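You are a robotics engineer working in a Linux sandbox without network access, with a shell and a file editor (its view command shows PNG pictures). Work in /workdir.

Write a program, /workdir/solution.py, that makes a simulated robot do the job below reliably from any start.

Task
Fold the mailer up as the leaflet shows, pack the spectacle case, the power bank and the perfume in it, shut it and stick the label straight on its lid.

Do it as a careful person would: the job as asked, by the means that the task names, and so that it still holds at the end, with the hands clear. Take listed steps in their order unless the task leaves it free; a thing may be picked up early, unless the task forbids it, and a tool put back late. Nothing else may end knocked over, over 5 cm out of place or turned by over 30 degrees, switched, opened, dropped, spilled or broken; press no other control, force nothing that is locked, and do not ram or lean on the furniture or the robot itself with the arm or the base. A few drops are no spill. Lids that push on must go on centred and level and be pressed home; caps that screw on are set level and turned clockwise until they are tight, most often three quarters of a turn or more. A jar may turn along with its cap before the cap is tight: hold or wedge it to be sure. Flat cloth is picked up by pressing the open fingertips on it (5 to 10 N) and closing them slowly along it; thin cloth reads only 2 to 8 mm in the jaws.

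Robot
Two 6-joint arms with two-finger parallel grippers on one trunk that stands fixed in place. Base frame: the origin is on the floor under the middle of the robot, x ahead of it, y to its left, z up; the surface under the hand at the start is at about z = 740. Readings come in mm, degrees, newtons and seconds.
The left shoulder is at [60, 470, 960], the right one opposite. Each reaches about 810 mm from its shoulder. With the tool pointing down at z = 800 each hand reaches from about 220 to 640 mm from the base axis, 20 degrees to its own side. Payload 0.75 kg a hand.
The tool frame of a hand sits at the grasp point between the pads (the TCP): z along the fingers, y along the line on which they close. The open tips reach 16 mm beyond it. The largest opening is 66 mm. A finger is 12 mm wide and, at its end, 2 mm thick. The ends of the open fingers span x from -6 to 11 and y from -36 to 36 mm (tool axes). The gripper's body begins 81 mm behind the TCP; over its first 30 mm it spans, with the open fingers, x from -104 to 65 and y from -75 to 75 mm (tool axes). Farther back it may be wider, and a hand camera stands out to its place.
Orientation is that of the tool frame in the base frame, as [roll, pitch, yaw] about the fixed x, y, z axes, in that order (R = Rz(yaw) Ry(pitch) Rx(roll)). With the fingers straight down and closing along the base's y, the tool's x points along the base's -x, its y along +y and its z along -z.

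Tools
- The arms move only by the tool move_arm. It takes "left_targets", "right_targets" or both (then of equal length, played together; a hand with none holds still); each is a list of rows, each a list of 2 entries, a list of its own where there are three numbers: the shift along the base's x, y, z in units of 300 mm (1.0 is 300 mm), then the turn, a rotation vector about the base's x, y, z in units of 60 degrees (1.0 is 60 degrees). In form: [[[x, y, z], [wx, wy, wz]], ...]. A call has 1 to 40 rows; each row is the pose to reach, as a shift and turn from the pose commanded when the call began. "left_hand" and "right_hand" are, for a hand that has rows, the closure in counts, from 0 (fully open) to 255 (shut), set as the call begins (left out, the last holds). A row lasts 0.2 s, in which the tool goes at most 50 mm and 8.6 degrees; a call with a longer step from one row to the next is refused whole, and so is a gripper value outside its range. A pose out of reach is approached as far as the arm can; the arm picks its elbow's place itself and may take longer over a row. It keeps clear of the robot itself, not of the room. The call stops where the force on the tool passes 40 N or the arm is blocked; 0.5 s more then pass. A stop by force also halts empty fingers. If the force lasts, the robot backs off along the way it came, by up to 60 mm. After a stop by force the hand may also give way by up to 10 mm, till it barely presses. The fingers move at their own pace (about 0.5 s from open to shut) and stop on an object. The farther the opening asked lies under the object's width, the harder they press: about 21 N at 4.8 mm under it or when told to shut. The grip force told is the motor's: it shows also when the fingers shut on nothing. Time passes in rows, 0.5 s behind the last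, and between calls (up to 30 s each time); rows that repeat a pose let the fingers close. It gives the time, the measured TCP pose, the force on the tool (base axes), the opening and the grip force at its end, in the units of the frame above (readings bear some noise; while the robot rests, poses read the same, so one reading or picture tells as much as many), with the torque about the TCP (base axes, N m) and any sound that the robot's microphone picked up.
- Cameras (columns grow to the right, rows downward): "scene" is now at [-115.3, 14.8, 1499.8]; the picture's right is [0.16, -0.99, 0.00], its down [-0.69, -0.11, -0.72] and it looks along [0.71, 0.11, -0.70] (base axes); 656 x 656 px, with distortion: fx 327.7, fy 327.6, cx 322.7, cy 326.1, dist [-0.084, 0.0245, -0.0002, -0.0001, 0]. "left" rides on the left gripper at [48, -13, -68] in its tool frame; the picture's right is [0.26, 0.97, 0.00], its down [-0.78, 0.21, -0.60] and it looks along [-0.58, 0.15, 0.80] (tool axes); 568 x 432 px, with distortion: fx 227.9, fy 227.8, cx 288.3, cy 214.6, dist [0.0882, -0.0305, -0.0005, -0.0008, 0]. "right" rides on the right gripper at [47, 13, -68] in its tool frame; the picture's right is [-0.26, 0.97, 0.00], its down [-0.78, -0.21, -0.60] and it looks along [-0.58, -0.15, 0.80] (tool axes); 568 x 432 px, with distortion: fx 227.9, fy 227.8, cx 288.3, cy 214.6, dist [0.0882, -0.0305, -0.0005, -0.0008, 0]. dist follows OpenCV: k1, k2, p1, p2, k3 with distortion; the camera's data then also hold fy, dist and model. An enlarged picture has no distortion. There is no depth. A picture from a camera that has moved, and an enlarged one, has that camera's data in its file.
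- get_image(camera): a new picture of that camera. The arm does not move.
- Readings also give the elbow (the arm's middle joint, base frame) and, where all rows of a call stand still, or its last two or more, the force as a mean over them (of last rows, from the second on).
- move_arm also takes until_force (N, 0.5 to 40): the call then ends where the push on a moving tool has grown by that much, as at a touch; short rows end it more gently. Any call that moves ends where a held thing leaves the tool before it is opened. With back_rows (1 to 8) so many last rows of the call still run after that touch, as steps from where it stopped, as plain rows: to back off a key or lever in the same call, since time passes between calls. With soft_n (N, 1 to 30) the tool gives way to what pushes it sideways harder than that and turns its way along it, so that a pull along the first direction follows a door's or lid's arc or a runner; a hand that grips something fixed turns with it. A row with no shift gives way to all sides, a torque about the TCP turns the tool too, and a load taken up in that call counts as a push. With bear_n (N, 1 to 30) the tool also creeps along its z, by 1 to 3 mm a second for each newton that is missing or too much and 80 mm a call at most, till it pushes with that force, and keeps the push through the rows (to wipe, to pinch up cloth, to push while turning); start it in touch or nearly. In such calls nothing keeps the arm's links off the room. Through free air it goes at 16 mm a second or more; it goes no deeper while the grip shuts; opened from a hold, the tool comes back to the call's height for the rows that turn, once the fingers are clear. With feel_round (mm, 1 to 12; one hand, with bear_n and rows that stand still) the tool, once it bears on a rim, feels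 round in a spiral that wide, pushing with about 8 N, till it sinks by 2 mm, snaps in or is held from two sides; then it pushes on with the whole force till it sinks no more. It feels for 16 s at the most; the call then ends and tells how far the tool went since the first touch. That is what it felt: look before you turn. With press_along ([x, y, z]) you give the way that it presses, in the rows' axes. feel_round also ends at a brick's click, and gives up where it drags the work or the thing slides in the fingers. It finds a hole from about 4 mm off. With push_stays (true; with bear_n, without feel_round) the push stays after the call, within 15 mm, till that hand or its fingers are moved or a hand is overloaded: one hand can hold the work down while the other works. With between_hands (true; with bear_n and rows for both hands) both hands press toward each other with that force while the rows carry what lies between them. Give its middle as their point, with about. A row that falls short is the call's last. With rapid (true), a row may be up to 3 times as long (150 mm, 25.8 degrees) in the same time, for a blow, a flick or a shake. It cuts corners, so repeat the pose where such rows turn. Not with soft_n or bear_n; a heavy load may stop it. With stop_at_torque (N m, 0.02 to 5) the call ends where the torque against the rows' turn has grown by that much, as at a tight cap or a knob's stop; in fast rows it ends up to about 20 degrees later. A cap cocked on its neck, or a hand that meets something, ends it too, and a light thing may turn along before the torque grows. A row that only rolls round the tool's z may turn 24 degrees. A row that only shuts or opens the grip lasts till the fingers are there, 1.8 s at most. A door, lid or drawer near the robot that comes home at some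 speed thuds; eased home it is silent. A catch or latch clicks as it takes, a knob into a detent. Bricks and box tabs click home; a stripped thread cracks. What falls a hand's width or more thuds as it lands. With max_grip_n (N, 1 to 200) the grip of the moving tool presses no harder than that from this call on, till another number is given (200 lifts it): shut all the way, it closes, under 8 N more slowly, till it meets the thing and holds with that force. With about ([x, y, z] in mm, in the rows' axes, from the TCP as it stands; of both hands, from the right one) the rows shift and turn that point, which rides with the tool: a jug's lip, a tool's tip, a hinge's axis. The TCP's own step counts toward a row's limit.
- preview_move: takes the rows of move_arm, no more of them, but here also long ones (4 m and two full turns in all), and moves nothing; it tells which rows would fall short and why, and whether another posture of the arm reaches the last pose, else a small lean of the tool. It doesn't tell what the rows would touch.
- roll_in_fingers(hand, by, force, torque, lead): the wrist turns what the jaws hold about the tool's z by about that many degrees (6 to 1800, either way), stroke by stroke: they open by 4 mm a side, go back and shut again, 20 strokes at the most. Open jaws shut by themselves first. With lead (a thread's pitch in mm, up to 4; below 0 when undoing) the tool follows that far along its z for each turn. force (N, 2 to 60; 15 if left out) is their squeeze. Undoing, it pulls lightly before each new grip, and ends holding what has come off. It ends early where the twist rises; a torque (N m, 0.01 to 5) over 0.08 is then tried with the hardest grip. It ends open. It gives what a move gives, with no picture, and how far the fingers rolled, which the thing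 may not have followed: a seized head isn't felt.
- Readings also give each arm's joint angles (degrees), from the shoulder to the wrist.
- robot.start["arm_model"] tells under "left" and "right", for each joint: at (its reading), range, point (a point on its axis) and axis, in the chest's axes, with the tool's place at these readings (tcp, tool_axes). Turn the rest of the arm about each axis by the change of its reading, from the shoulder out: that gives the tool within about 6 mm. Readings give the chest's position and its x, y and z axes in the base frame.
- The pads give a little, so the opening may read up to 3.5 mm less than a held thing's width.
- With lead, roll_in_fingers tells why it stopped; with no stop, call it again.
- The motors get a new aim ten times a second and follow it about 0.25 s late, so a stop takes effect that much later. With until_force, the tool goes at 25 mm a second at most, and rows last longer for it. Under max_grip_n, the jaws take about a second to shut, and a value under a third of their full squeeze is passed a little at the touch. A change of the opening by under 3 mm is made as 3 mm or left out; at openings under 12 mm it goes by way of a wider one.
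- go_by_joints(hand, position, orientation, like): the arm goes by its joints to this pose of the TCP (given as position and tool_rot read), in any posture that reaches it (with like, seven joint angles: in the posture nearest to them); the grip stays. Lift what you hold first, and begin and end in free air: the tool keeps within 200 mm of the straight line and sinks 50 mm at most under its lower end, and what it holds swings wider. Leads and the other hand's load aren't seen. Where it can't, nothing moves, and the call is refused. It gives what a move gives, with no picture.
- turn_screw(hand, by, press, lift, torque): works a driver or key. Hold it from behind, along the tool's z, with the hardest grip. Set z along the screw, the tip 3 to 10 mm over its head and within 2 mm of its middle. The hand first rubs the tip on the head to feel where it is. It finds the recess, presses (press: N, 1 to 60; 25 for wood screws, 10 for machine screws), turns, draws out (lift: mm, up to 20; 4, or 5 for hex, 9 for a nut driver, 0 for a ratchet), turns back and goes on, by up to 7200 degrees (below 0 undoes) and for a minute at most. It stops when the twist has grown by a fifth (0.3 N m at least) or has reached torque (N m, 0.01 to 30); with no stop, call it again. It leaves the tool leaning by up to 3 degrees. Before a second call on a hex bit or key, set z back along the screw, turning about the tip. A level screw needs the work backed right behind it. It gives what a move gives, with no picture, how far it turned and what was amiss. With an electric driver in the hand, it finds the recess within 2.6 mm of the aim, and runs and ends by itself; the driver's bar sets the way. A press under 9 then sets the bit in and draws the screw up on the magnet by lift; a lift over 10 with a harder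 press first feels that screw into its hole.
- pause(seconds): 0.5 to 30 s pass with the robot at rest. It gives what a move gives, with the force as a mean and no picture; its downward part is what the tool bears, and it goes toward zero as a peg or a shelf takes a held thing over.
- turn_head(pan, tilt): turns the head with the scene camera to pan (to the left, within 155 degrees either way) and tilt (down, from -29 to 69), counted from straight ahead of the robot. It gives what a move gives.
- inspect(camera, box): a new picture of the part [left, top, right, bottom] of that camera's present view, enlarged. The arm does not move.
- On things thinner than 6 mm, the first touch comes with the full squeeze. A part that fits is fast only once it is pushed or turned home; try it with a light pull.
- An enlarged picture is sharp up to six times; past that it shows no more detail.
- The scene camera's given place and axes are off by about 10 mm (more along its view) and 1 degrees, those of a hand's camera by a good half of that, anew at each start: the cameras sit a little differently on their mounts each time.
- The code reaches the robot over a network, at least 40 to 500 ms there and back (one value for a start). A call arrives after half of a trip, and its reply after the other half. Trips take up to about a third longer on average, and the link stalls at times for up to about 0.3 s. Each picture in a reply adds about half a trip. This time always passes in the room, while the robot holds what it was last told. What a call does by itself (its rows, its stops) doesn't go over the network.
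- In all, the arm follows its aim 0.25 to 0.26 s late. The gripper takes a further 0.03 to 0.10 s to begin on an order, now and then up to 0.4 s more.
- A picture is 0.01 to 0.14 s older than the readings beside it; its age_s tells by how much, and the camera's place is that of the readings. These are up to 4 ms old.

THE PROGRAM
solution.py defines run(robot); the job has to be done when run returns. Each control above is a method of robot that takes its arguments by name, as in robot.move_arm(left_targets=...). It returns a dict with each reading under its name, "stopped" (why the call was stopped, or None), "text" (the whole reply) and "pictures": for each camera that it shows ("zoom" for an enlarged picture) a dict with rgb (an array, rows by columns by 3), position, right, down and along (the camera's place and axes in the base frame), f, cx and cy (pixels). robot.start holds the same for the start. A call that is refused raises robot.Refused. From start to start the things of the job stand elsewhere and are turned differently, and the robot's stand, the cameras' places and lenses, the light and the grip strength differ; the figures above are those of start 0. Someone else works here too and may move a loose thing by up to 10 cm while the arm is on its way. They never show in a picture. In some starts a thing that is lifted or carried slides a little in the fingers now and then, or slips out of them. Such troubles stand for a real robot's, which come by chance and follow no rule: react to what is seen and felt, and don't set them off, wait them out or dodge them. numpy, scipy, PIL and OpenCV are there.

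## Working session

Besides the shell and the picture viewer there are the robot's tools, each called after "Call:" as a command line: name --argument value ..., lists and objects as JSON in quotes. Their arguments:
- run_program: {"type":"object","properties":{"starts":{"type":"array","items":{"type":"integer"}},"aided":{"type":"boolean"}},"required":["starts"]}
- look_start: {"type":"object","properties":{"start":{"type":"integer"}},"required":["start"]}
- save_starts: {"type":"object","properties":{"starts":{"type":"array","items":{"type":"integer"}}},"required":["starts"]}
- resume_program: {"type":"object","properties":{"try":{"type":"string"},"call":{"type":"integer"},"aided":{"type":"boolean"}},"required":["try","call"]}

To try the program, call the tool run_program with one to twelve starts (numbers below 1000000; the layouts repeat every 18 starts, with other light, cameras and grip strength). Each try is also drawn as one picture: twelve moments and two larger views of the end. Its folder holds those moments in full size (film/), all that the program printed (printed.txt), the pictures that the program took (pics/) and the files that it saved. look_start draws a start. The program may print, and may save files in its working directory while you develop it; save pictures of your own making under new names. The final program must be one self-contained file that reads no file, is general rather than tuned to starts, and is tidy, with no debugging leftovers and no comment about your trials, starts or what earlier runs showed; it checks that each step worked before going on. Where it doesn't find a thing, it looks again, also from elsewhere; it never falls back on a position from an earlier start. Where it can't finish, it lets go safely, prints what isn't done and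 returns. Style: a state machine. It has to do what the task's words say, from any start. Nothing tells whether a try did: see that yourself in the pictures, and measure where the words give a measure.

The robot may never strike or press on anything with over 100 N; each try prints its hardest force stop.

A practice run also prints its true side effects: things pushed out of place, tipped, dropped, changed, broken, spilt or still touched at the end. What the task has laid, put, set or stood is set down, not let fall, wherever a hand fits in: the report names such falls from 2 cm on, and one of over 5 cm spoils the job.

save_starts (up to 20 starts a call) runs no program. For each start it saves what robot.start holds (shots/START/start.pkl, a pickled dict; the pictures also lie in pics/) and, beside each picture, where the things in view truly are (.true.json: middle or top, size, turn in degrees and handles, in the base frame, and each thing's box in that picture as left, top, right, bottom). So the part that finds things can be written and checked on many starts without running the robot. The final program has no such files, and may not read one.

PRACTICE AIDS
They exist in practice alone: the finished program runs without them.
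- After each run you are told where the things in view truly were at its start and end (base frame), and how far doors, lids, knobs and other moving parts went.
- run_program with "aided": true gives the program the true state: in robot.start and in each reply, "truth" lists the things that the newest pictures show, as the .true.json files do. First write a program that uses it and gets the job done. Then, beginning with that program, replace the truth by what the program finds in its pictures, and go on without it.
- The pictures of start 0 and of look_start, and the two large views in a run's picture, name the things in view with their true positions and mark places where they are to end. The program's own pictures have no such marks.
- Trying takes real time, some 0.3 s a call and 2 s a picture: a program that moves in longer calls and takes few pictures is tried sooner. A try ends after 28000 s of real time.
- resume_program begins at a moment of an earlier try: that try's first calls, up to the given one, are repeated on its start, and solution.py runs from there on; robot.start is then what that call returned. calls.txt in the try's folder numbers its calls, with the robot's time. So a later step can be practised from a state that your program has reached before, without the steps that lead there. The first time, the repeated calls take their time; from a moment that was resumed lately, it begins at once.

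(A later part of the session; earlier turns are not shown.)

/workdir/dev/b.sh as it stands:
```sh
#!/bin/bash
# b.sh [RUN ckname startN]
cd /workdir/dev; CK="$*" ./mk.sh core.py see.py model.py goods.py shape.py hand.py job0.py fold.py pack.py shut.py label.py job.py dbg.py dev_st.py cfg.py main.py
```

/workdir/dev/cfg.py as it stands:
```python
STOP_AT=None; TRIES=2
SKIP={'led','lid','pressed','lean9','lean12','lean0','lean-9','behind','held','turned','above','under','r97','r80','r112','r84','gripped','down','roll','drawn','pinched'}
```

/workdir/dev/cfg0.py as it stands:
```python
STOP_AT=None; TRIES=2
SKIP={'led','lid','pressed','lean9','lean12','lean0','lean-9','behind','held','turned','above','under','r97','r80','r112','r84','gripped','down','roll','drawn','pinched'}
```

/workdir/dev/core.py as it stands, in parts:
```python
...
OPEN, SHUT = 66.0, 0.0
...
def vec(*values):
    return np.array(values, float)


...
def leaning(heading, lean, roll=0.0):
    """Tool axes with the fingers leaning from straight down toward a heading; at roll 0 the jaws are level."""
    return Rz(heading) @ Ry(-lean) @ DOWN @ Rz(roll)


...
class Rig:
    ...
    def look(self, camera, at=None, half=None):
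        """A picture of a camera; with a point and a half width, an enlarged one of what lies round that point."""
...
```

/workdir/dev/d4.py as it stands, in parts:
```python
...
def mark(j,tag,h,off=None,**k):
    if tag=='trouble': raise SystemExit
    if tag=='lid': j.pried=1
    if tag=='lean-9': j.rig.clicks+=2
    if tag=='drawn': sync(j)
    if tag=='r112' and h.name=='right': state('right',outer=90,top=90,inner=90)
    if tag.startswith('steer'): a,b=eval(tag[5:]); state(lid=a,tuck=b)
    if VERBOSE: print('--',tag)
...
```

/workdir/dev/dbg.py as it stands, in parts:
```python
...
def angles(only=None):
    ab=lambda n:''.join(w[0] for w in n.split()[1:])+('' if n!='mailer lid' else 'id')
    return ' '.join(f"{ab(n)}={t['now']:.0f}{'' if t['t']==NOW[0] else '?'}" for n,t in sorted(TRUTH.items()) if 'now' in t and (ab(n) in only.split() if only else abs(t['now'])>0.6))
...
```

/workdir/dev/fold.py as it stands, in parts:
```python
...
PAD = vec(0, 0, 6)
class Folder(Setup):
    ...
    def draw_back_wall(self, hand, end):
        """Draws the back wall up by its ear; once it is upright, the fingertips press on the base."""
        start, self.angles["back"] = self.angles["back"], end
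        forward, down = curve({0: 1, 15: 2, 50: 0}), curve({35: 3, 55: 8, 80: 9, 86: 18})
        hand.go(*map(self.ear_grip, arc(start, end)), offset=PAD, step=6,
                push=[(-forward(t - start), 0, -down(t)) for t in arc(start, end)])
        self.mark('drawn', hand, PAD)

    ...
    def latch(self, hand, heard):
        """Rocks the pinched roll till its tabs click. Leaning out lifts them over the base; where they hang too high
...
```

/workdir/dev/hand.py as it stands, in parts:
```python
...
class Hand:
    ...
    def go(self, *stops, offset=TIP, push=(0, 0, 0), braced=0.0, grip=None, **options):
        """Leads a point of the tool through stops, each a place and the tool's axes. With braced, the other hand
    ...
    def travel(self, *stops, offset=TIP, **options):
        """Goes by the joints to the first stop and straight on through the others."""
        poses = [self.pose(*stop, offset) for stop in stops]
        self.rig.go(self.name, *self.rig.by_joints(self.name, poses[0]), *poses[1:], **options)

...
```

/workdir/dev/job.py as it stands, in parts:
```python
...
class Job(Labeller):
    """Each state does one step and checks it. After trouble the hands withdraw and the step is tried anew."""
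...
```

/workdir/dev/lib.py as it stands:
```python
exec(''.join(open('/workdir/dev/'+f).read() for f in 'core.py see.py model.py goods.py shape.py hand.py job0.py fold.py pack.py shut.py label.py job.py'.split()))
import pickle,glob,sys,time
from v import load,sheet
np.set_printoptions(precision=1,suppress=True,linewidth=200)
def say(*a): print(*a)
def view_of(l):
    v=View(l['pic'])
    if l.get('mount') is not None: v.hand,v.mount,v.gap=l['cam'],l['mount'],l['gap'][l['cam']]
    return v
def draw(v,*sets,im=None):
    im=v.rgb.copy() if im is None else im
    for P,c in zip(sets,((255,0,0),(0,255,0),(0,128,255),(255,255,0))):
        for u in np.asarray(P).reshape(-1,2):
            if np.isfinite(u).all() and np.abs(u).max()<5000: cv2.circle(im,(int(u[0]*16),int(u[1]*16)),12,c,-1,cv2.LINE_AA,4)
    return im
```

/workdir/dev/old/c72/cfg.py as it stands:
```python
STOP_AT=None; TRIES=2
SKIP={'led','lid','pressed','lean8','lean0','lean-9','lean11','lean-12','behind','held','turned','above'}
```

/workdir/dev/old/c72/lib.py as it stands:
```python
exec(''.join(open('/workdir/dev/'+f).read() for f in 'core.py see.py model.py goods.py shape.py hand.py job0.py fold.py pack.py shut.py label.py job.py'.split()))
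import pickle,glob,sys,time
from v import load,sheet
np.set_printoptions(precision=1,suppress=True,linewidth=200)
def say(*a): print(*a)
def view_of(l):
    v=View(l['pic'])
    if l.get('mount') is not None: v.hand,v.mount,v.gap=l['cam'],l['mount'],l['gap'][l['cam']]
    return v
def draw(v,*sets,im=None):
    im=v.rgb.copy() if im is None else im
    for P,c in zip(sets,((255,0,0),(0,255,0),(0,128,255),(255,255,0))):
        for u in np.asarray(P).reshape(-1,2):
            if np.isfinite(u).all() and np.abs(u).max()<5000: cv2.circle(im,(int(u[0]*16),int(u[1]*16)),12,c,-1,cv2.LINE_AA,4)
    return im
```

View /workdir/pics/v.png

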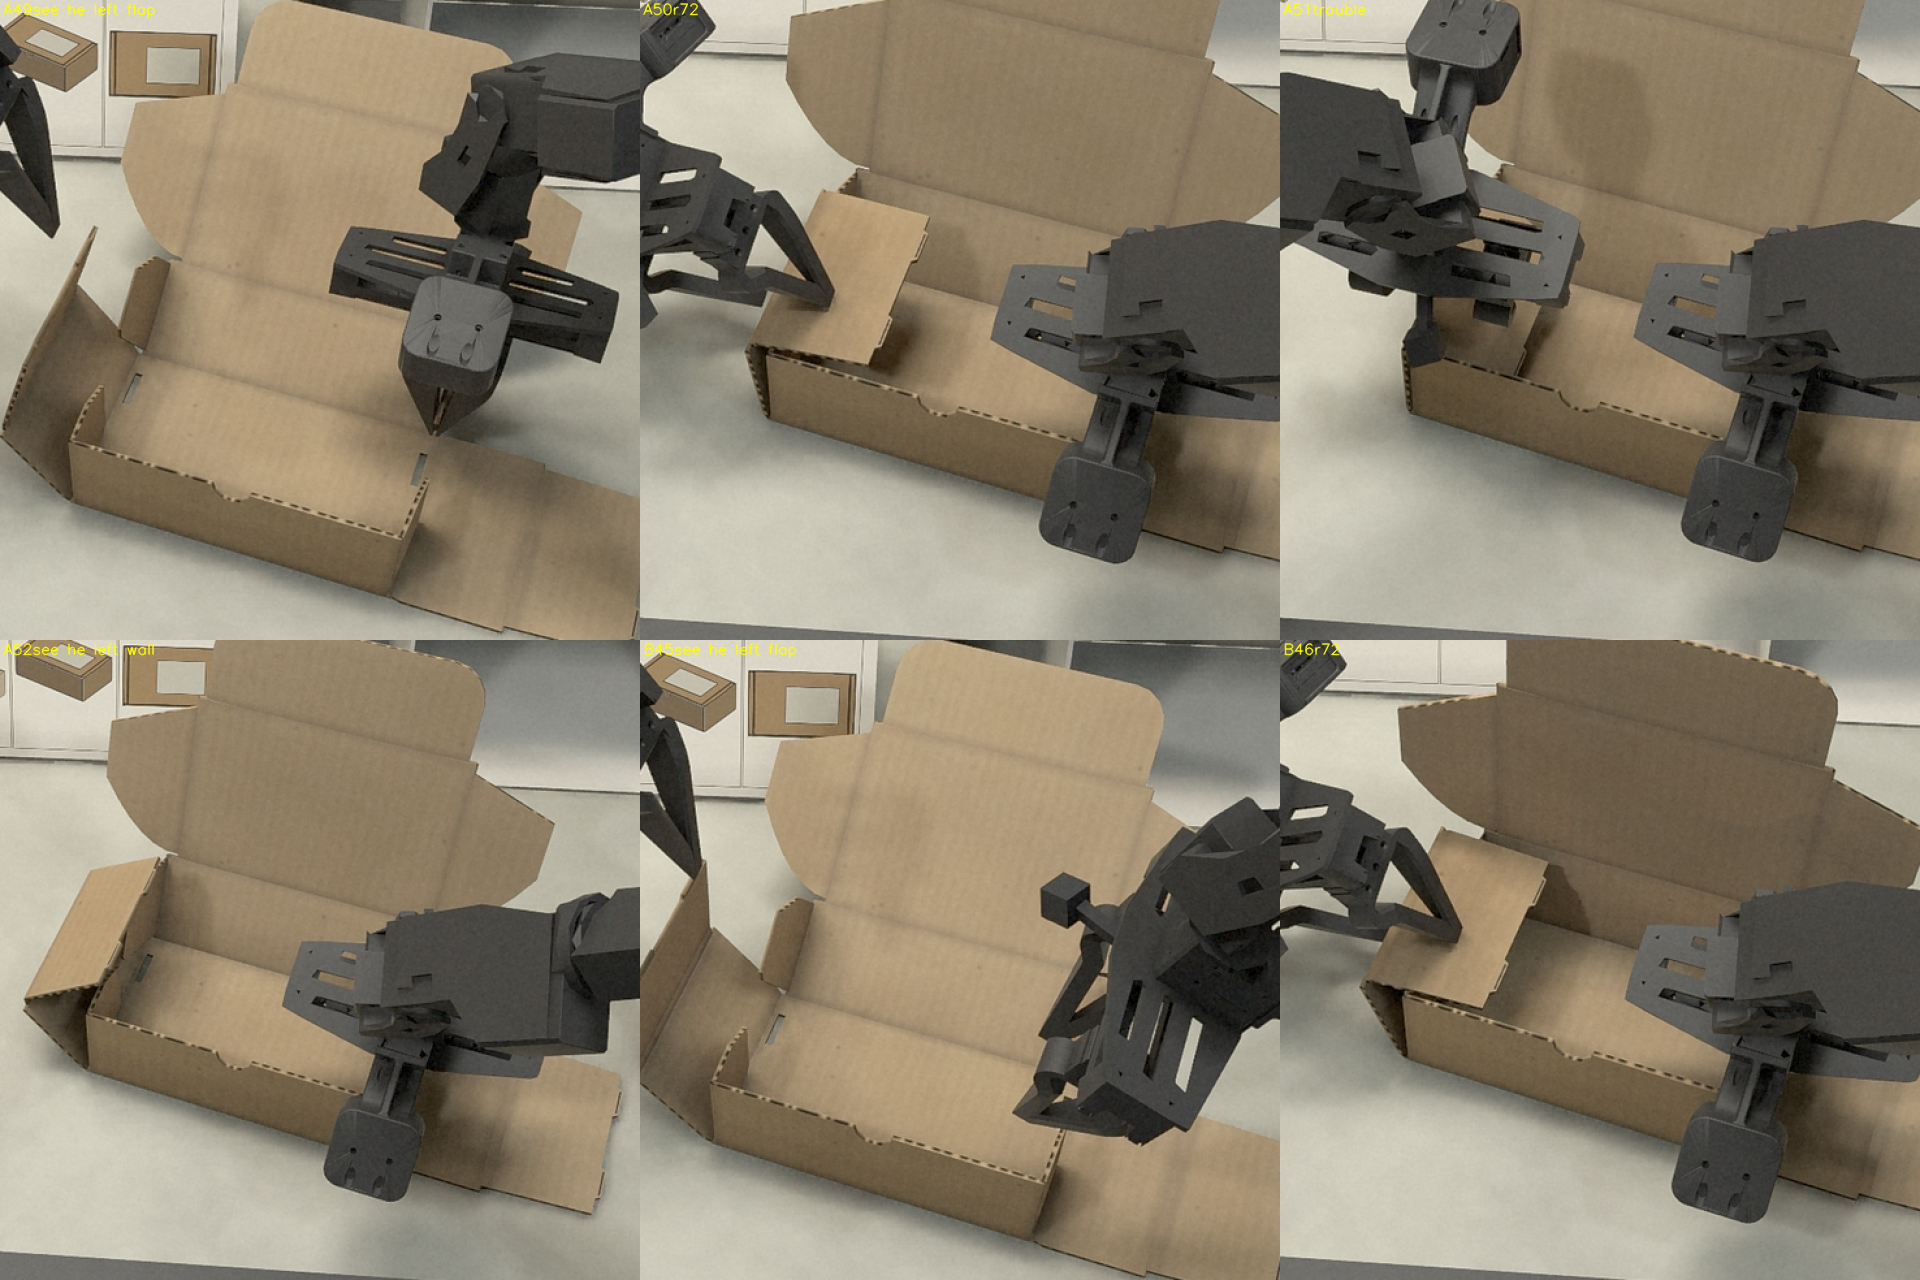

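```bash
cd /workdir; cat dev/d4.py
```

```text
# dry run of the state machine: d4.py [v] [python to exec]
import sys
exec(open('lib.py').read()); exec(open('dry.py').read())
VERBOSE='v' in sys.argv[1:]
TYP={'lid':5,'back':44,'front':13,'left outer':47,'right outer':47,'left top':35,'right top':35,'tuck':44}
DY=0
for a in sys.argv[1:]:
    if '=' in a: exec(a)
def sync(j):
    for n,a in j.angles.items():
        w=n.split(' ',1)
        if w[0] in HANDS: STATE[w[0]][w[1]]=a
        else: state(**{n:a})
def see(j,*names):
    if j.state=='lift the lid' and getattr(j,'pried',0): j.angles['lid']=TYP['lid']
    if j.state=='raise the back wall': j.angles['back']=TYP['back']
    if j.state=='lift the front wall' and 'front' in names: j.angles['front']=TYP['front']
    if j.state=='fold the right back ear': j.angles['back']=TYP['back']-10
    sync(j)
def enter(j,s):
    j.state=s; sync(j); print('##',s); j.rig.clicks=0
    if s=='peel the label': raise SystemExit
def mark(j,tag,h,off=None,**k):
    if tag=='trouble': raise SystemExit
    if tag=='lid': j.pried=1
    if tag=='lean-9': j.rig.clicks+=2
    if tag=='drawn': sync(j)
    if tag=='r112' and h.name=='right': state('right',outer=90,top=90,inner=90)
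    if tag.startswith('steer'): a,b=eval(tag[5:]); state(lid=a,tuck=b)
    if VERBOSE: print('--',tag)
Job.see=see; Job.check_shut=lambda j:(j.left.travel(((0, 240, 135), leaning(-90, 50)), grip=OPEN),j.clear(j.left)); Job.enter=enter; Job.mark=mark; Job.do_pack=lambda j,g:None; DryRobot.Refused=KeyError
j=dry_job(Job,320,60,-20); j.stands={k:Place(*u).changed((0,DY,0)) for k,(u,z) in STANDS.items()}
try: j.run('lift the lid')
except SystemExit: print('rows',j.robot.rows,'calls',j.robot.calls)
if 'foot' in sys.argv: [print(k,v) for k,v in FOOT.items() if v[0]>150]
```

```bash
cd /workdir/dev
cp cfg0.py cfg.py && cat >> cfg.py <<'E'
def _x(self):
    h=self.right
    def peek(tag):
        self.mark(tag,h,PAD)
        r=self.robot.inspect(camera='left',box=[184,110,384,262]); LOG.append(dict(name=tag+' L',pic=r['pictures']['zoom']))
        self.rig.look('right',name=tag+' R')
    self.left.travel(((-10,150,190),leaning(-90,40)),((0,45,105),leaning(-90,25)),grip=OPEN)
    self.draw_back_wall(h,68); peek('d68')
    self.draw_back_wall(h,88); peek('d88')
    g=self.ear_grip
    for dy in (4,-4,8):
        self.angles['back']=68
        h.go(g(60),offset=PAD,step=6)
        self.ear_grip=lambda w:(g(w)[0]+vec(0,dy,0),g(w)[1])
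        self.draw_back_wall(h,88); peek(f'dy{dy}')
    raise SystemExit
Job.do_left_roll=_x
E
./b.sh 079 12 start10; grep -n "def \|^class " shape.py
```

```text
resume 079_start10 call 313
8:def whole_panels():
22:def inside(outline, points):
28:def panel_rims():
44:class Shape:
47:    def __init__(self, place, angles):
56:    def changed(self, names, by):
60:    def rims(self, chosen, heights):
65:    def points(self):
68:    def faces(self, eye):
72:    def cover(self, view, scale=1):
81:    def open_cuts(self, eye):
96:class Evidence:
99:    def __init__(self, view, covers=()):
113:    def area_score(self, shape):
117:    def full_score(self, shape):
121:    def shift(self, shape, *steps):
127:    def scan(self, shape, names, step):
134:    def fit(self, shape, names, reaches):
145:        def seek(_, u, n, reach):
156:    def measure(self, shape, names):
161:    def misfit(self, shape):
```

Call:
resume_program --try "079_start10" --call 313 --aided true

```text
start 10: the program ran to its end; ended at 497 s after 24 calls; force stops 0; side effects: lp box is still touched; lp box right back ear is still touched; lp box right side is still touched; picture: runs/080_start10/film.png
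truly, at the start (base frame, mm): mailer middle [291.0, 51.0, 741.0], turned -63.0 degrees; spectacle case middle [265.0, 437.0, 753.0], turned -57.0 degrees; mailer inside top [295.0, 52.0, 743.0], turned -63.0 degrees; power bank middle [524.0, 357.0, 750.0], turned 55.0 degrees; perfume middle [383.0, 372.0, 753.0], turned -74.0 degrees; label middle [314.0, -356.0, 815.0], turned -76.0 degrees; mailer front wall middle [210.0, 10.0, 741.0], turned to 0.0 degrees (shut 90.0, open 0.0); mailer right front ear middle [265.0, -98.0, 741.0], turned to -0.0 degrees (shut 90.0, open 0.0); mailer right outer wall middle [349.0, -66.0, 741.0], turned to -0.0 degrees (shut 90.0, open 0.0); mailer right wall top middle [365.0, -97.0, 741.0], turned to 0.0 degrees (shut 90.0, open 0.0); mailer back wall middle [372.0, 91.0, 741.0], turned to -0.0 degrees (shut 90.0, open 0.0); mailer right back ear middle [425.0, -18.0, 741.0], turned to 0.0 degrees (shut 90.0, open 0.0); mailer right inner wall middle [380.0, -128.0, 741.0], turned to 0.0 degrees (shut 90.0, open 0.0); mailer left outer wall middle [233.0, 167.0, 741.0], turned to -0.0 degrees (shut 90.0, open 0.0); mailer left back ear middle [317.0, 199.0, 741.0], turned to 0.0 degrees (shut 90.0, open 0.0); mailer left wall top middle [218.0, 198.0, 741.0], turned to 0.0 degrees (shut 90.0, open 0.0)
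truly, at the end (base frame, mm): mailer middle [378.0, -10.0, 742.0], turned -107.0 degrees; spectacle case middle [265.0, 437.0, 753.0], turned -57.0 degrees; mailer inside top [381.0, -12.0, 743.0], turned -107.0 degrees; power bank middle [524.0, 357.0, 750.0], turned 55.0 degrees; perfume middle [383.0, 372.0, 753.0], turned -74.0 degrees; label middle [314.0, -356.0, 815.0], turned -76.0 degrees; mailer right back ear middle [386.0, -114.0, 776.0], turned to 87.3 degrees (shut 90.0, open 0.0); mailer right outer wall middle [339.0, -135.0, 741.0], turned to 0.0 degrees (shut 90.0, open 0.0); mailer right front ear middle [318.0, -94.0, 771.0], turned to 84.2 degrees (shut 90.0, open 0.0); mailer right wall top middle [329.0, -168.0, 742.0], turned to 0.2 degrees (shut 90.0, open 0.0); mailer left inner wall middle [416.0, 114.0, 827.0], turned to 11.2 degrees (shut 90.0, open 0.0); mailer left lid wing middle [476.0, 74.0, 862.0], turned to 10.5 degrees (shut 90.0, open 0.0); mailer lid middle [448.0, -32.0, 861.0], turned to 7.4 degrees (shut 90.0, open 0.0); mailer left back ear middle [443.0, 72.0, 776.0], turned to 83.4 degrees (shut 90.0, open 0.0); mailer left front ear middle [375.0, 90.0, 771.0], turned to 88.2 degrees (shut 90.0, open 0.0); mailer back wall middle [439.0, -29.0, 773.0], turned to 79.6 degrees (shut 90.0, open 0.0)
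truly, parts that move: mailer front wall turns from 90 (shut) to 0 (open) degrees: 0 at the start, 0 to 161.9 on the way, 92 at the end; mailer right front ear turns from 90 (shut) to 0 (open) degrees: -0 at the start, -78.9 to 160.7 on the way, 84.2 at the end; mailer right outer wall turns from 90 (shut) to 0 (open) degrees: -0 at the start, -0 to 1.2 on the way, 0 at the end; mailer right wall top turns from 90 (shut) to 0 (open) degrees: 0 at the start, 0 to 0.3 on the way, 0.2 at the end; mailer back wall turns from 90 (shut) to 0 (open) degrees: -0 at the start, -0 to 95.2 on the way, 79.6 at the end; mailer right back ear turns from 90 (shut) to 0 (open) degrees: 0 at the start, -2.8 to 161.6 on the way, 87.3 at the end; mailer right inner wall turns from 90 (shut) to 0 (open) degrees: 0 at the start, 0 to 0 on the way, -0 at the end; mailer left outer wall turns from 90 (shut) to 0 (open) degrees: -0 at the start, -0 to 90.5 on the way, 51.1 at the end
```

```bash
cd /workdir/dev && cat shape.py pack.py
```

```text
# ---------------------------------------------------------------- measuring the mailer

Panel = namedtuple("Panel", "parent out distance outline")


def whole_panels():
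    """The panels of both halves by name, each after its parent."""
    panels = {}
    for name, (parent, out, distance, outline) in PANELS.items():
        out, outline = vec(*out, 0), np.array([(x, y, 0) for x, y in outline], float)
        if outline[0, 1] == 0:
            panels[name] = Panel(parent, out, distance, np.vstack([outline[1:-1], outline[-2:0:-1] * MIRROR["right"]]))
            continue
        for side, mirror in MIRROR.items():
            panels[f"{side} {name}"] = Panel(parent if parent in panels else f"{side} {parent}", out * mirror, distance,
                                             (outline * mirror)[::SIDE[side]])
    return panels


def inside(outline, points):
    """Which flat points lie inside a panel's outline."""
    sides, off = np.roll(outline, -1, 0) - outline, points[:, None] - outline
    return (sides[:, 1] * off[..., 0] >= sides[:, 0] * off[..., 1]).all(1)


def panel_rims():
    """Points round all panels as edges, with the number of each one's panel and of the panel beyond (-1 at a cut)."""
    rims = [(a + (b - a) * t, unit(b - a), np.cross(UP, unit(b - a)), number)
            for number, panel in enumerate(WHOLE.values()) for a, b in zip(panel.outline, np.roll(panel.outline, -1, 0))
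            for t in np.linspace(0, 1, 2 * int(np.linalg.norm(b - a) / 5) + 3)[1::2]]
    points, along, outward, numbers = map(np.array, zip(*rims))
    beyond = np.array([inside(panel.outline, points + outward) for panel in WHOLE.values()])
    return as_edges(points, along, outward), numbers, np.where(beyond.any(0), beyond.argmax(0), -1)


CREASE_RANGE = {"front": (-3, 104), "back": (-3, 100), "lid": (-3, 94), "tuck": (-3, 100), "ear": (-70, 110),
                "wing": (-3, 110), "outer": (-3, 95), "top": (-3, 100)}
WHOLE = whole_panels()
RIMS, RIM_PANEL, RIM_BEYOND = panel_rims()


class Shape:
    """The mailer at a place with its creases at certain angles."""

    def __init__(self, place, angles):
        self.place, self.angles, frames = place, angles, {}
        for name, panel in WHOLE.items():
            R, t = frames.get(panel.parent, (place.R, place.origin))
            crease = panel.out * panel.distance + UP * CARD / 2
            turn = rot(vec(panel.out[1], -panel.out[0], 0) * angles.get(name, 0.0))
            frames[name] = R @ turn, t + R @ (crease - turn @ crease)
        self.R, self.t = map(np.array, zip(*frames.values()))

    def changed(self, names, by):
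        """This shape with its place changed by the first three values and the named creases by the others."""
        return Shape(self.place.changed(by[:3]), {**self.angles, **{n: self.angles.get(n, 0.0) + b for n, b in zip(names, by[3:])}})

    def rims(self, chosen, heights):
        """The chosen edges of the panels, each at its height in the card's thickness."""
        panels = RIM_PANEL[chosen]
        return np.einsum("nij,knj->kni", self.R[panels], RIMS[:, chosen] + np.multiply.outer(heights, UP)) + self.t[panels]

    def points(self):
        return self.rims(RIM_PANEL >= 0, 0.0)[0]

    def faces(self, eye):
        """For each panel, the height of the face that shows from a point."""
        return CARD * (((eye - self.t) * self.R[:, :, 2]).sum(1) > 0)

    def cover(self, view, scale=1):
        """The mask of the pixels that the mailer covers, in a picture that is smaller by a scale."""
        mask = np.zeros(view.light[::scale, ::scale].shape, np.uint8)
        corners = [(panel.outline + UP * z) @ R.T + t for panel, z, R, t in zip(WHOLE.values(), self.faces(view.pose[0]), self.R, self.t)]
        pixels = np.round(view.project(np.vstack(corners)) * 16 / scale).astype(np.int32)
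        for outline in np.split(pixels, np.cumsum([len(points) for points in corners[:-1]])):
            cv2.fillConvexPoly(mask, outline, 1, shift=4)
        return mask

    def open_cuts(self, eye):
        """The numbers of the edge points at which a cut or a sharp fold shows from a point."""
        normals = self.R[:, :, 2]
        chosen = np.flatnonzero((RIM_BEYOND < 0) | ((normals[RIM_PANEL] * normals[RIM_BEYOND]).sum(1) < 0.5))
        points, _, outside = self.rims(chosen, CARD / 2)
        facing = 2 * ((outside - points) * (eye - points)).sum(1) > 0.3 * np.linalg.norm(eye - points, axis=1)
        chosen, points = chosen[facing], points[facing]
        shown = points[:, 2] > TABLE + CARD
        for panel, R, t in zip(WHOLE.values(), self.R, self.t):
            start, end = (points - t) @ R - UP * CARD / 2, (eye - t) @ R - UP * CARD / 2
            share = start[:, 2] / (start[:, 2] - end[2])
            shown &= ~((share > 0.004) & (share < 1) & inside(panel.outline, start + share[:, None] * (end - start)))
        return chosen[shown]


class Evidence:
    """What a picture shows of card: where it is, where it is not, and where its cut edges run."""

    def __init__(self, view, covers=()):
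        share = balanced(view)
        self.view, self.brown = view, np.minimum((share[..., 0] - share[..., 2]) / (share[..., 0] + share[..., 2] + 0.12), 0.2)
        card, light = (self.brown > 0.11) & (share[..., 0] > 0.12), share.mean(-1)
        dark = (~card & (light < 0.42)).astype(np.uint8)
        hidden = cv2.morphologyEx(cv2.morphologyEx(dark, cv2.MORPH_CLOSE, np.ones((7, 7))), cv2.MORPH_OPEN, np.ones((13, 13)))
        hidden = hidden | cv2.dilate(hidden, np.ones((9, 9))) & dark
        self.known = (hidden == 0) & (card | (light > 0.2)) & open_view(view) & ~filled(view, *covers)
        self.votes = (np.where(card, 1, -2) * self.known).astype(np.float32)
        slope = np.hypot(*np.gradient(np.log(share[..., 0] + 0.1)))
        within = cv2.erode(cv2.morphologyEx(card.astype(np.uint8), cv2.MORPH_CLOSE, np.ones((5, 5))), np.ones((9, 9))) > 0
        within &= ~filled(view, *covers)
        self.rough = np.where(within, np.minimum(cv2.GaussianBlur(slope, (0, 0), 1.6) / 0.09, 1.3) - 0.35, 0).astype(np.float32)

    def area_score(self, shape):
        """How well a shape's silhouette agrees with the picture, in pixels."""
        return 4 * (shape.cover(self.view, 2) * self.votes[::2, ::2]).sum()

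    def full_score(self, shape):
        cuts = self.view.project(shape.rims(shape.open_cuts(self.view.pose[0]), CARD / 2)[0])
        return self.area_score(shape) + 30 * np.nansum(read(self.rough, cuts))

    def shift(self, shape, *steps):
        """Moves a shape, in ever smaller steps, to where its silhouette agrees best."""
        for step, way in product(steps, np.diag([1, 1, 0.4])):
            shape = max((shape.changed((), way * step * n) for n in (0, -1, 1, -2, 2, -3, 3)), key=self.area_score)
        return shape

    def scan(self, shape, names, step):
        """Sets each named crease to the angle that agrees best."""
        for name in names:
            angles = np.arange(*CREASE_RANGE[name.split()[-1]], step)
            shape = max([shape] + [Shape(shape.place, {**shape.angles, name: angle}) for angle in angles], key=self.full_score)
        return shape

    def fit(self, shape, names, reaches):
        """Lays the shape's outline and cut edges on the picture's."""
        view, everything = self.view, np.arange(len(RIM_PANEL))
        faces = shape.faces(view.pose[0])[RIM_PANEL]
        pixels = view.project(shape.rims(everything, faces))
        beyond = pixels[0] + 4 * across(pixels)
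        outer = everything[(read(shape.cover(view), beyond) == 0) & (read(self.known, beyond) == 1)]
        cuts = np.setdiff1d(shape.open_cuts(view.pose[0]), outer)
        cuts = cuts[np.nan_to_num(read(self.rough, pixels[0, cuts])) != 0]
        chosen, heights, count = np.r_[outer, cuts], np.r_[faces[outer], np.full(len(cuts), CARD / 2)], len(outer)

        def seek(_, u, n, reach):
            found, height = steps_across(self.brown, u, n, reach, self.known)
            steps = np.arange(-reach, reach + 0.1, 0.5)
            ridge = np.nan_to_num(read(self.rough, u[count:, None] + n[count:, None] * steps[:, None]))
            found[count:] = u[count:] + n[count:] * steps[np.argmax(ridge - 0.02 * np.abs(steps), 1), None]
            return found, np.r_[height[:count] > 0.05, ridge.max(1) > 0.25]

        by = fit_outline(view, lambda v: view.project(shape.changed(names, v).rims(chosen, heights)),
                         vec(6, 6, 2, *[3] * len(names)), reaches, seek)[0]
        return shape.changed(names, np.clip(by, -8, 8))

    def measure(self, shape, names):
        """The shape that the picture shows, given that of a guess only the place and the named creases may be wrong."""
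        shape = self.fit(self.shift(self.scan(self.shift(shape, 16, 8), names, 6), 6, 3), names, (8, 5))
        return self.fit(self.scan(shape, names, 2.5), names, (5, 4, 3))

    def misfit(self, shape):
        """The pixels in and round a shape that speak against it, as a share of those that speak for it."""
        cover = shape.cover(self.view)
        wrong = self.votes * (2.0 * cover - cv2.dilate(cover, np.ones((31, 31)))) < 0
        return cv2.morphologyEx(wrong.astype(np.uint8), cv2.MORPH_OPEN, np.ones((5, 5))).sum() / max(1, (self.votes * cover > 0).sum())


# ---------------------------------------------------------------- packing

# Each of the goods: its colour, its size and the radius of its edges; the middle of its underside in the mailer and its axes there; and the ways to
# hold it (which way round the hand is, and its pitch along the thing), which all keep the hand off the lid.
Good = namedtuple("Good", "name colour size rounding slot axes holds")
GOODS = (Good("power bank", "black", vec(85, 50, 20), 3, vec(3, 28, CARD), np.eye(3), ((-1, 21), (-1, 15))),
         Good("perfume", "green", vec(75, 34, 26), 0.5, vec(2, -36, CARD), np.eye(3), ((-1, 21), (-1, 15))),
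         Good("spectacle case", "red", vec(135, 48, 26), 7, vec(-6, 0, CARD + 26), Ry(-8) @ Rx(-3) @ Rz(-90), ((1, 8), (-1, 8))))

DEPTH = 14      # how far the fingertips reach below the top of a thing
RIM = 64.4      # the height of the mailer's walls
# The hand as boxes in the tool's axes: lower and upper fingers, rail, motor, camera and wrist.
HAND_PARTS = np.array([((-18, -48, -50), (18, 48, -17)), ((-31, -61, -70), (31, 61, -50)), ((-35, -78, -105), (35, 78, -70)),
                       ((-104, -25, -135), (-35, 25, -85)), ((35, -25, -85), (65, 25, -60)), ((-38, -38, -215), (38, 38, -105))], float)
HAND_CORNERS = np.array([corner for part in HAND_PARTS for corner in product(*part.T)])


def hold_axes(side, pitch):
    return Ry(-pitch) @ axes(-UP, vec(0, side, 0))


def off_points(pose, points):
    """By how much a hand at this pose clears some points."""
    local = (points - pose[0]) @ pose[1]
    return np.maximum(HAND_PARTS[:, None, 0] - local, local - HAND_PARTS[:, None, 1]).max(2).min()


def off_platform(pose):
    """By how much a hand at this pose clears the robot's platform."""
    return (pose[0] + HAND_CORNERS @ pose[1].T - [PLATFORM[0], 0, PLATFORM[1]])[:, ::2].max(1).min()


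class Packer(Folder):
    """Puts the goods into the mailer with the left hand."""

    def __init__(self, robot):
        super().__init__(robot)
        self.taken = {}     # for a hand that carries a thing, the pose at which it took it

    def seek_good(self, good):
        """The place of one of the goods on the table."""
        def on_table(x, y):
            return 150 < x < 750 and -100 < y < 750 and (np.abs(self.box.local(vec(x, y, TABLE))[:2]) > (75, 105)).any()

        for view in self.views("left", vec(390, 410, TABLE), 300):
            score, place = find_block(view, good, on_table)
            say('   seek', good.name, view.hand, round(score, 2), place and place.origin, place and place.angle)
            if score > 0.6:
                return fit_block(view, place, good, (8, 5, 3))
        raise Trouble(f"the {good.name} is not in sight")

    def off_mailer(self, poses):
        """By how much a hand clears the mailer at these poses."""
        points = Shape(self.box, self.angles).points()
        return min(off_points(pose, points) for pose in poses)

    def slot_pose(self, good, side, pitch):
        """The pose of the hand that holds a thing in its slot."""
        return pose_at(self.box.at(good.slot + good.axes[:, 2] * (good.size[2] - DEPTH)), self.box.R @ good.axes @ hold_axes(side, pitch))

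    def plan_grasp(self, good, place):
        """The poses at which the hand takes a thing and sets it down."""
        arm, best = self.arms["left"], (0.0, None)
        for half_turn, (side, pitch), lean in product((0, 180), good.holds, (0, 9, -9, 18, -18, 27, -27)):
            take = pose_at(place.at(0, 0, good.size[2] - DEPTH), Rz(place.angle + half_turn) @ Rx(lean) @ hold_axes(side, pitch))
            put = self.slot_pose(good, side, pitch)
            room = min(arm.room(p + UP * up, R) for p, R in (take, put) for up in (0, 90))
            if room > 4 and off_platform(take) > 3:
                free = self.off_mailer([(take[0] + UP * up, take[1]) for up in (0, 45, 90, 130)])
                score = (100 + min(room, 20) + pitch - 2 * abs(lean) + 3 * min(free - 20, 0)
                         - np.linalg.norm(rotvec(take[1] @ arm.aim[1].T)) / 30)
                best = max(best, (score, (take, put)), key=lambda pair: pair[0])
        require(best[1], f"no grasp reaches the {good.name}")
        return best[1]

    def sight_good(self, good, last):
        """The place of a thing at or near its last one, by the hand's camera or else by the scene camera."""
        for camera in (("left",), ("scene", last.origin, 220)):
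            view = self.rig.look(*camera)
            score, rough = find_block(view, good, lambda x, y: np.linalg.norm(vec(x, y, TABLE) - last.origin) < 140)
            say('   sight', camera[0], round(score, 2))
            if score > 0.65:
                return fit_block(view, rough, good, (12, 8, 5, 4))
        raise Trouble(f"the {good.name} is not where it was")

    def close_in(self, good):
        """Comes down over a thing, following it by the hand's camera. Gives its place."""
        rig, place, distance = self.rig, self.seek_good(good), 130
        for _ in range(6):
            p, R = self.plan_grasp(good, place)[0]
            rig.go("left", *self.way_round((p + UP * distance, R)), grip=OPEN)
            before, place = place, self.sight_good(good, place)
            say('   fit', distance, place.origin - before.origin, wrap(place.angle - before.angle, 180))
            if distance == 40 and place.near(before, 8, 6, 180):
                return place
            distance = 40 if place.near(before, 25, 15, 180) else 130
        raise Trouble(f"the {good.name} does not lie still")

    def way_round(self, pose):
        """Poses on the left hand's way to a pose that keep it off the mailer's lid."""
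        rig, arm = self.rig, self.arms["left"]
        start, low, ways = arm.aim, min(arm.aim[0][2], pose[0][2]), []
        for vias in ([], [(vec(310, 310, low + 20), pose[1])], [(start[0] + vec(0, 70, 20), start[1]), (vec(310, 380, low + 20), pose[1])]):
            way = [start]
            with suppress(Trouble):
                for stop in (*vias, pose):
                    way += [raised(step, low) for step in rig.by_joints("left", stop, way[-1])]
                ways.append((min(self.off_mailer(way), 20), way[1:]))
        require(ways, "the left hand does not reach")
        return max(ways, key=lambda pair: pair[0])[1]

    def take_good(self, good):
        """Takes a thing off the table. Gives the pose at which to set it down."""
        rig, arm = self.rig, self.arms["left"]
        (p, R), put = self.plan_grasp(good, self.close_in(good))
        rig.go("left", *self.way_round((p + UP * 40, R)), (p + UP * 24, R))
        rig.settle("left")
        for height in (10, 5, 0):
            rig.go("left", (p + UP * height, R), step=5)
            say('   down', rig.miss("left"), arm.force)
            require(rig.miss("left")[2] > -2.5 or arm.force[2] < 12, f"a finger came down on the {good.name}")
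        rig.grip("left", SHUT, rest=6, max_grip_n=9)
        self.mark('gripped', self.left)
        require(np.abs(arm.gap - good.size[1:]).min() < 5, f"the {good.name} is not between the fingers")
        self.taken["left"] = p, R
        rig.go("left", (p + UP * 90, R), step=15, carrying=True)
        require(np.abs(arm.gap - good.size[1:]).min() < 5, f"the {good.name} has slipped out of the fingers")
        return put

    def set_down(self, hand, pose):
        """Lowers what a hand carries from just above its place, and lets go of it."""
        rig, (p, R) = self.rig, pose
        rig.go(hand, (p + UP * 8, R), step=12, carrying=True)
        rig.settle(hand)
        rig.go(hand, (p - UP * 2, R), step=4, push=-2 * UP)
        self.mark('set', self.left)
        rig.go(hand, pose, grip=self.arms[hand].gap + 9, rest=2, max_grip_n=200)
        self.taken.pop(hand, None)

    def way_in(self, good, put):
        """The poses by which the hand comes from beside the mailer to above a slot."""
        rim = put[0] + UP * (70 - good.slot[2]) + self.box.way(-0.5 * good.slot[2], 0, 0)
        return [(rim + self.box.way(by), put[1]) for by in ((-50, 170, 18), (-22, 12, 18), (0, 0, 5))]

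    def put_good(self, good, put):
        beside, *way = self.way_in(good, put)
        self.rig.go("left", *self.way_round(beside), *way, step=25, carrying=True)
        self.rig.settle("left")
        self.mark('over', self.left)
        self.set_down("left", put)
        self.rig.go("left", *self.way_in(good, put)[::-1], step=25)

    def put_back(self, hand):
        """Sets what a hand still carries down where it took it."""
        pose = self.taken[hand]
        self.rig.go(hand, *self.rig.over(hand, pose, TABLE + 150), step=25)
        self.set_down(hand, pose)
        self.rig.shift(hand, UP * 100)

    def check_packed(self, good):
        """Checks by sight that a thing is in the mailer. Gives how far to the left of its slot it lies."""
        self.park("left")
        corners = good.slot + (CORNERS * (good.size + [16, 16, 0])) @ good.axes.T
        self.covers[good.name] = corners
        view = self.see("lid").view
        opening = filled(view, self.box.at(CORNERS * [115, 179, 0] + UP * RIM))
        share = (coloured(view, good.colour) & opening).sum() / (filled(view, self.box.at(corners)) & opening).sum()
        say('   packed', round(share, 2))
        require(share > 0.15, f"the {good.name} is not in the mailer")
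        seen = view.on_level(np.argwhere(coloured(view, good.colour) & opening)[:, ::-1], TABLE + good.slot[2] + good.size[2] - 5)
        return np.percentile(self.box.local(seen)[:, 1], (1, 99)).mean() - good.slot[1]

    def shift_packed(self, good, put, by):
        """Takes hold of a thing that lies this far to the left of its slot, and moves it there."""
        rig, (p, R) = self.rig, put
        aside = p + self.box.way(0, by, 0)
        beside, *way = self.way_in(good, (aside, R))
        rig.go("left", *self.way_round(beside), *way, grip=good.size[1] + 14)
        rig.settle("left")
        rig.go("left", (aside + UP * 8, R), (aside, R), step=8)
        rig.grip("left", SHUT, rest=6, max_grip_n=9)
        rig.go("left", (aside + UP * 4, R), (p + UP * 4, R), step=4)
        self.set_down("left", put)
        rig.go("left", *self.way_in(good, put)[::-1], step=25)
```

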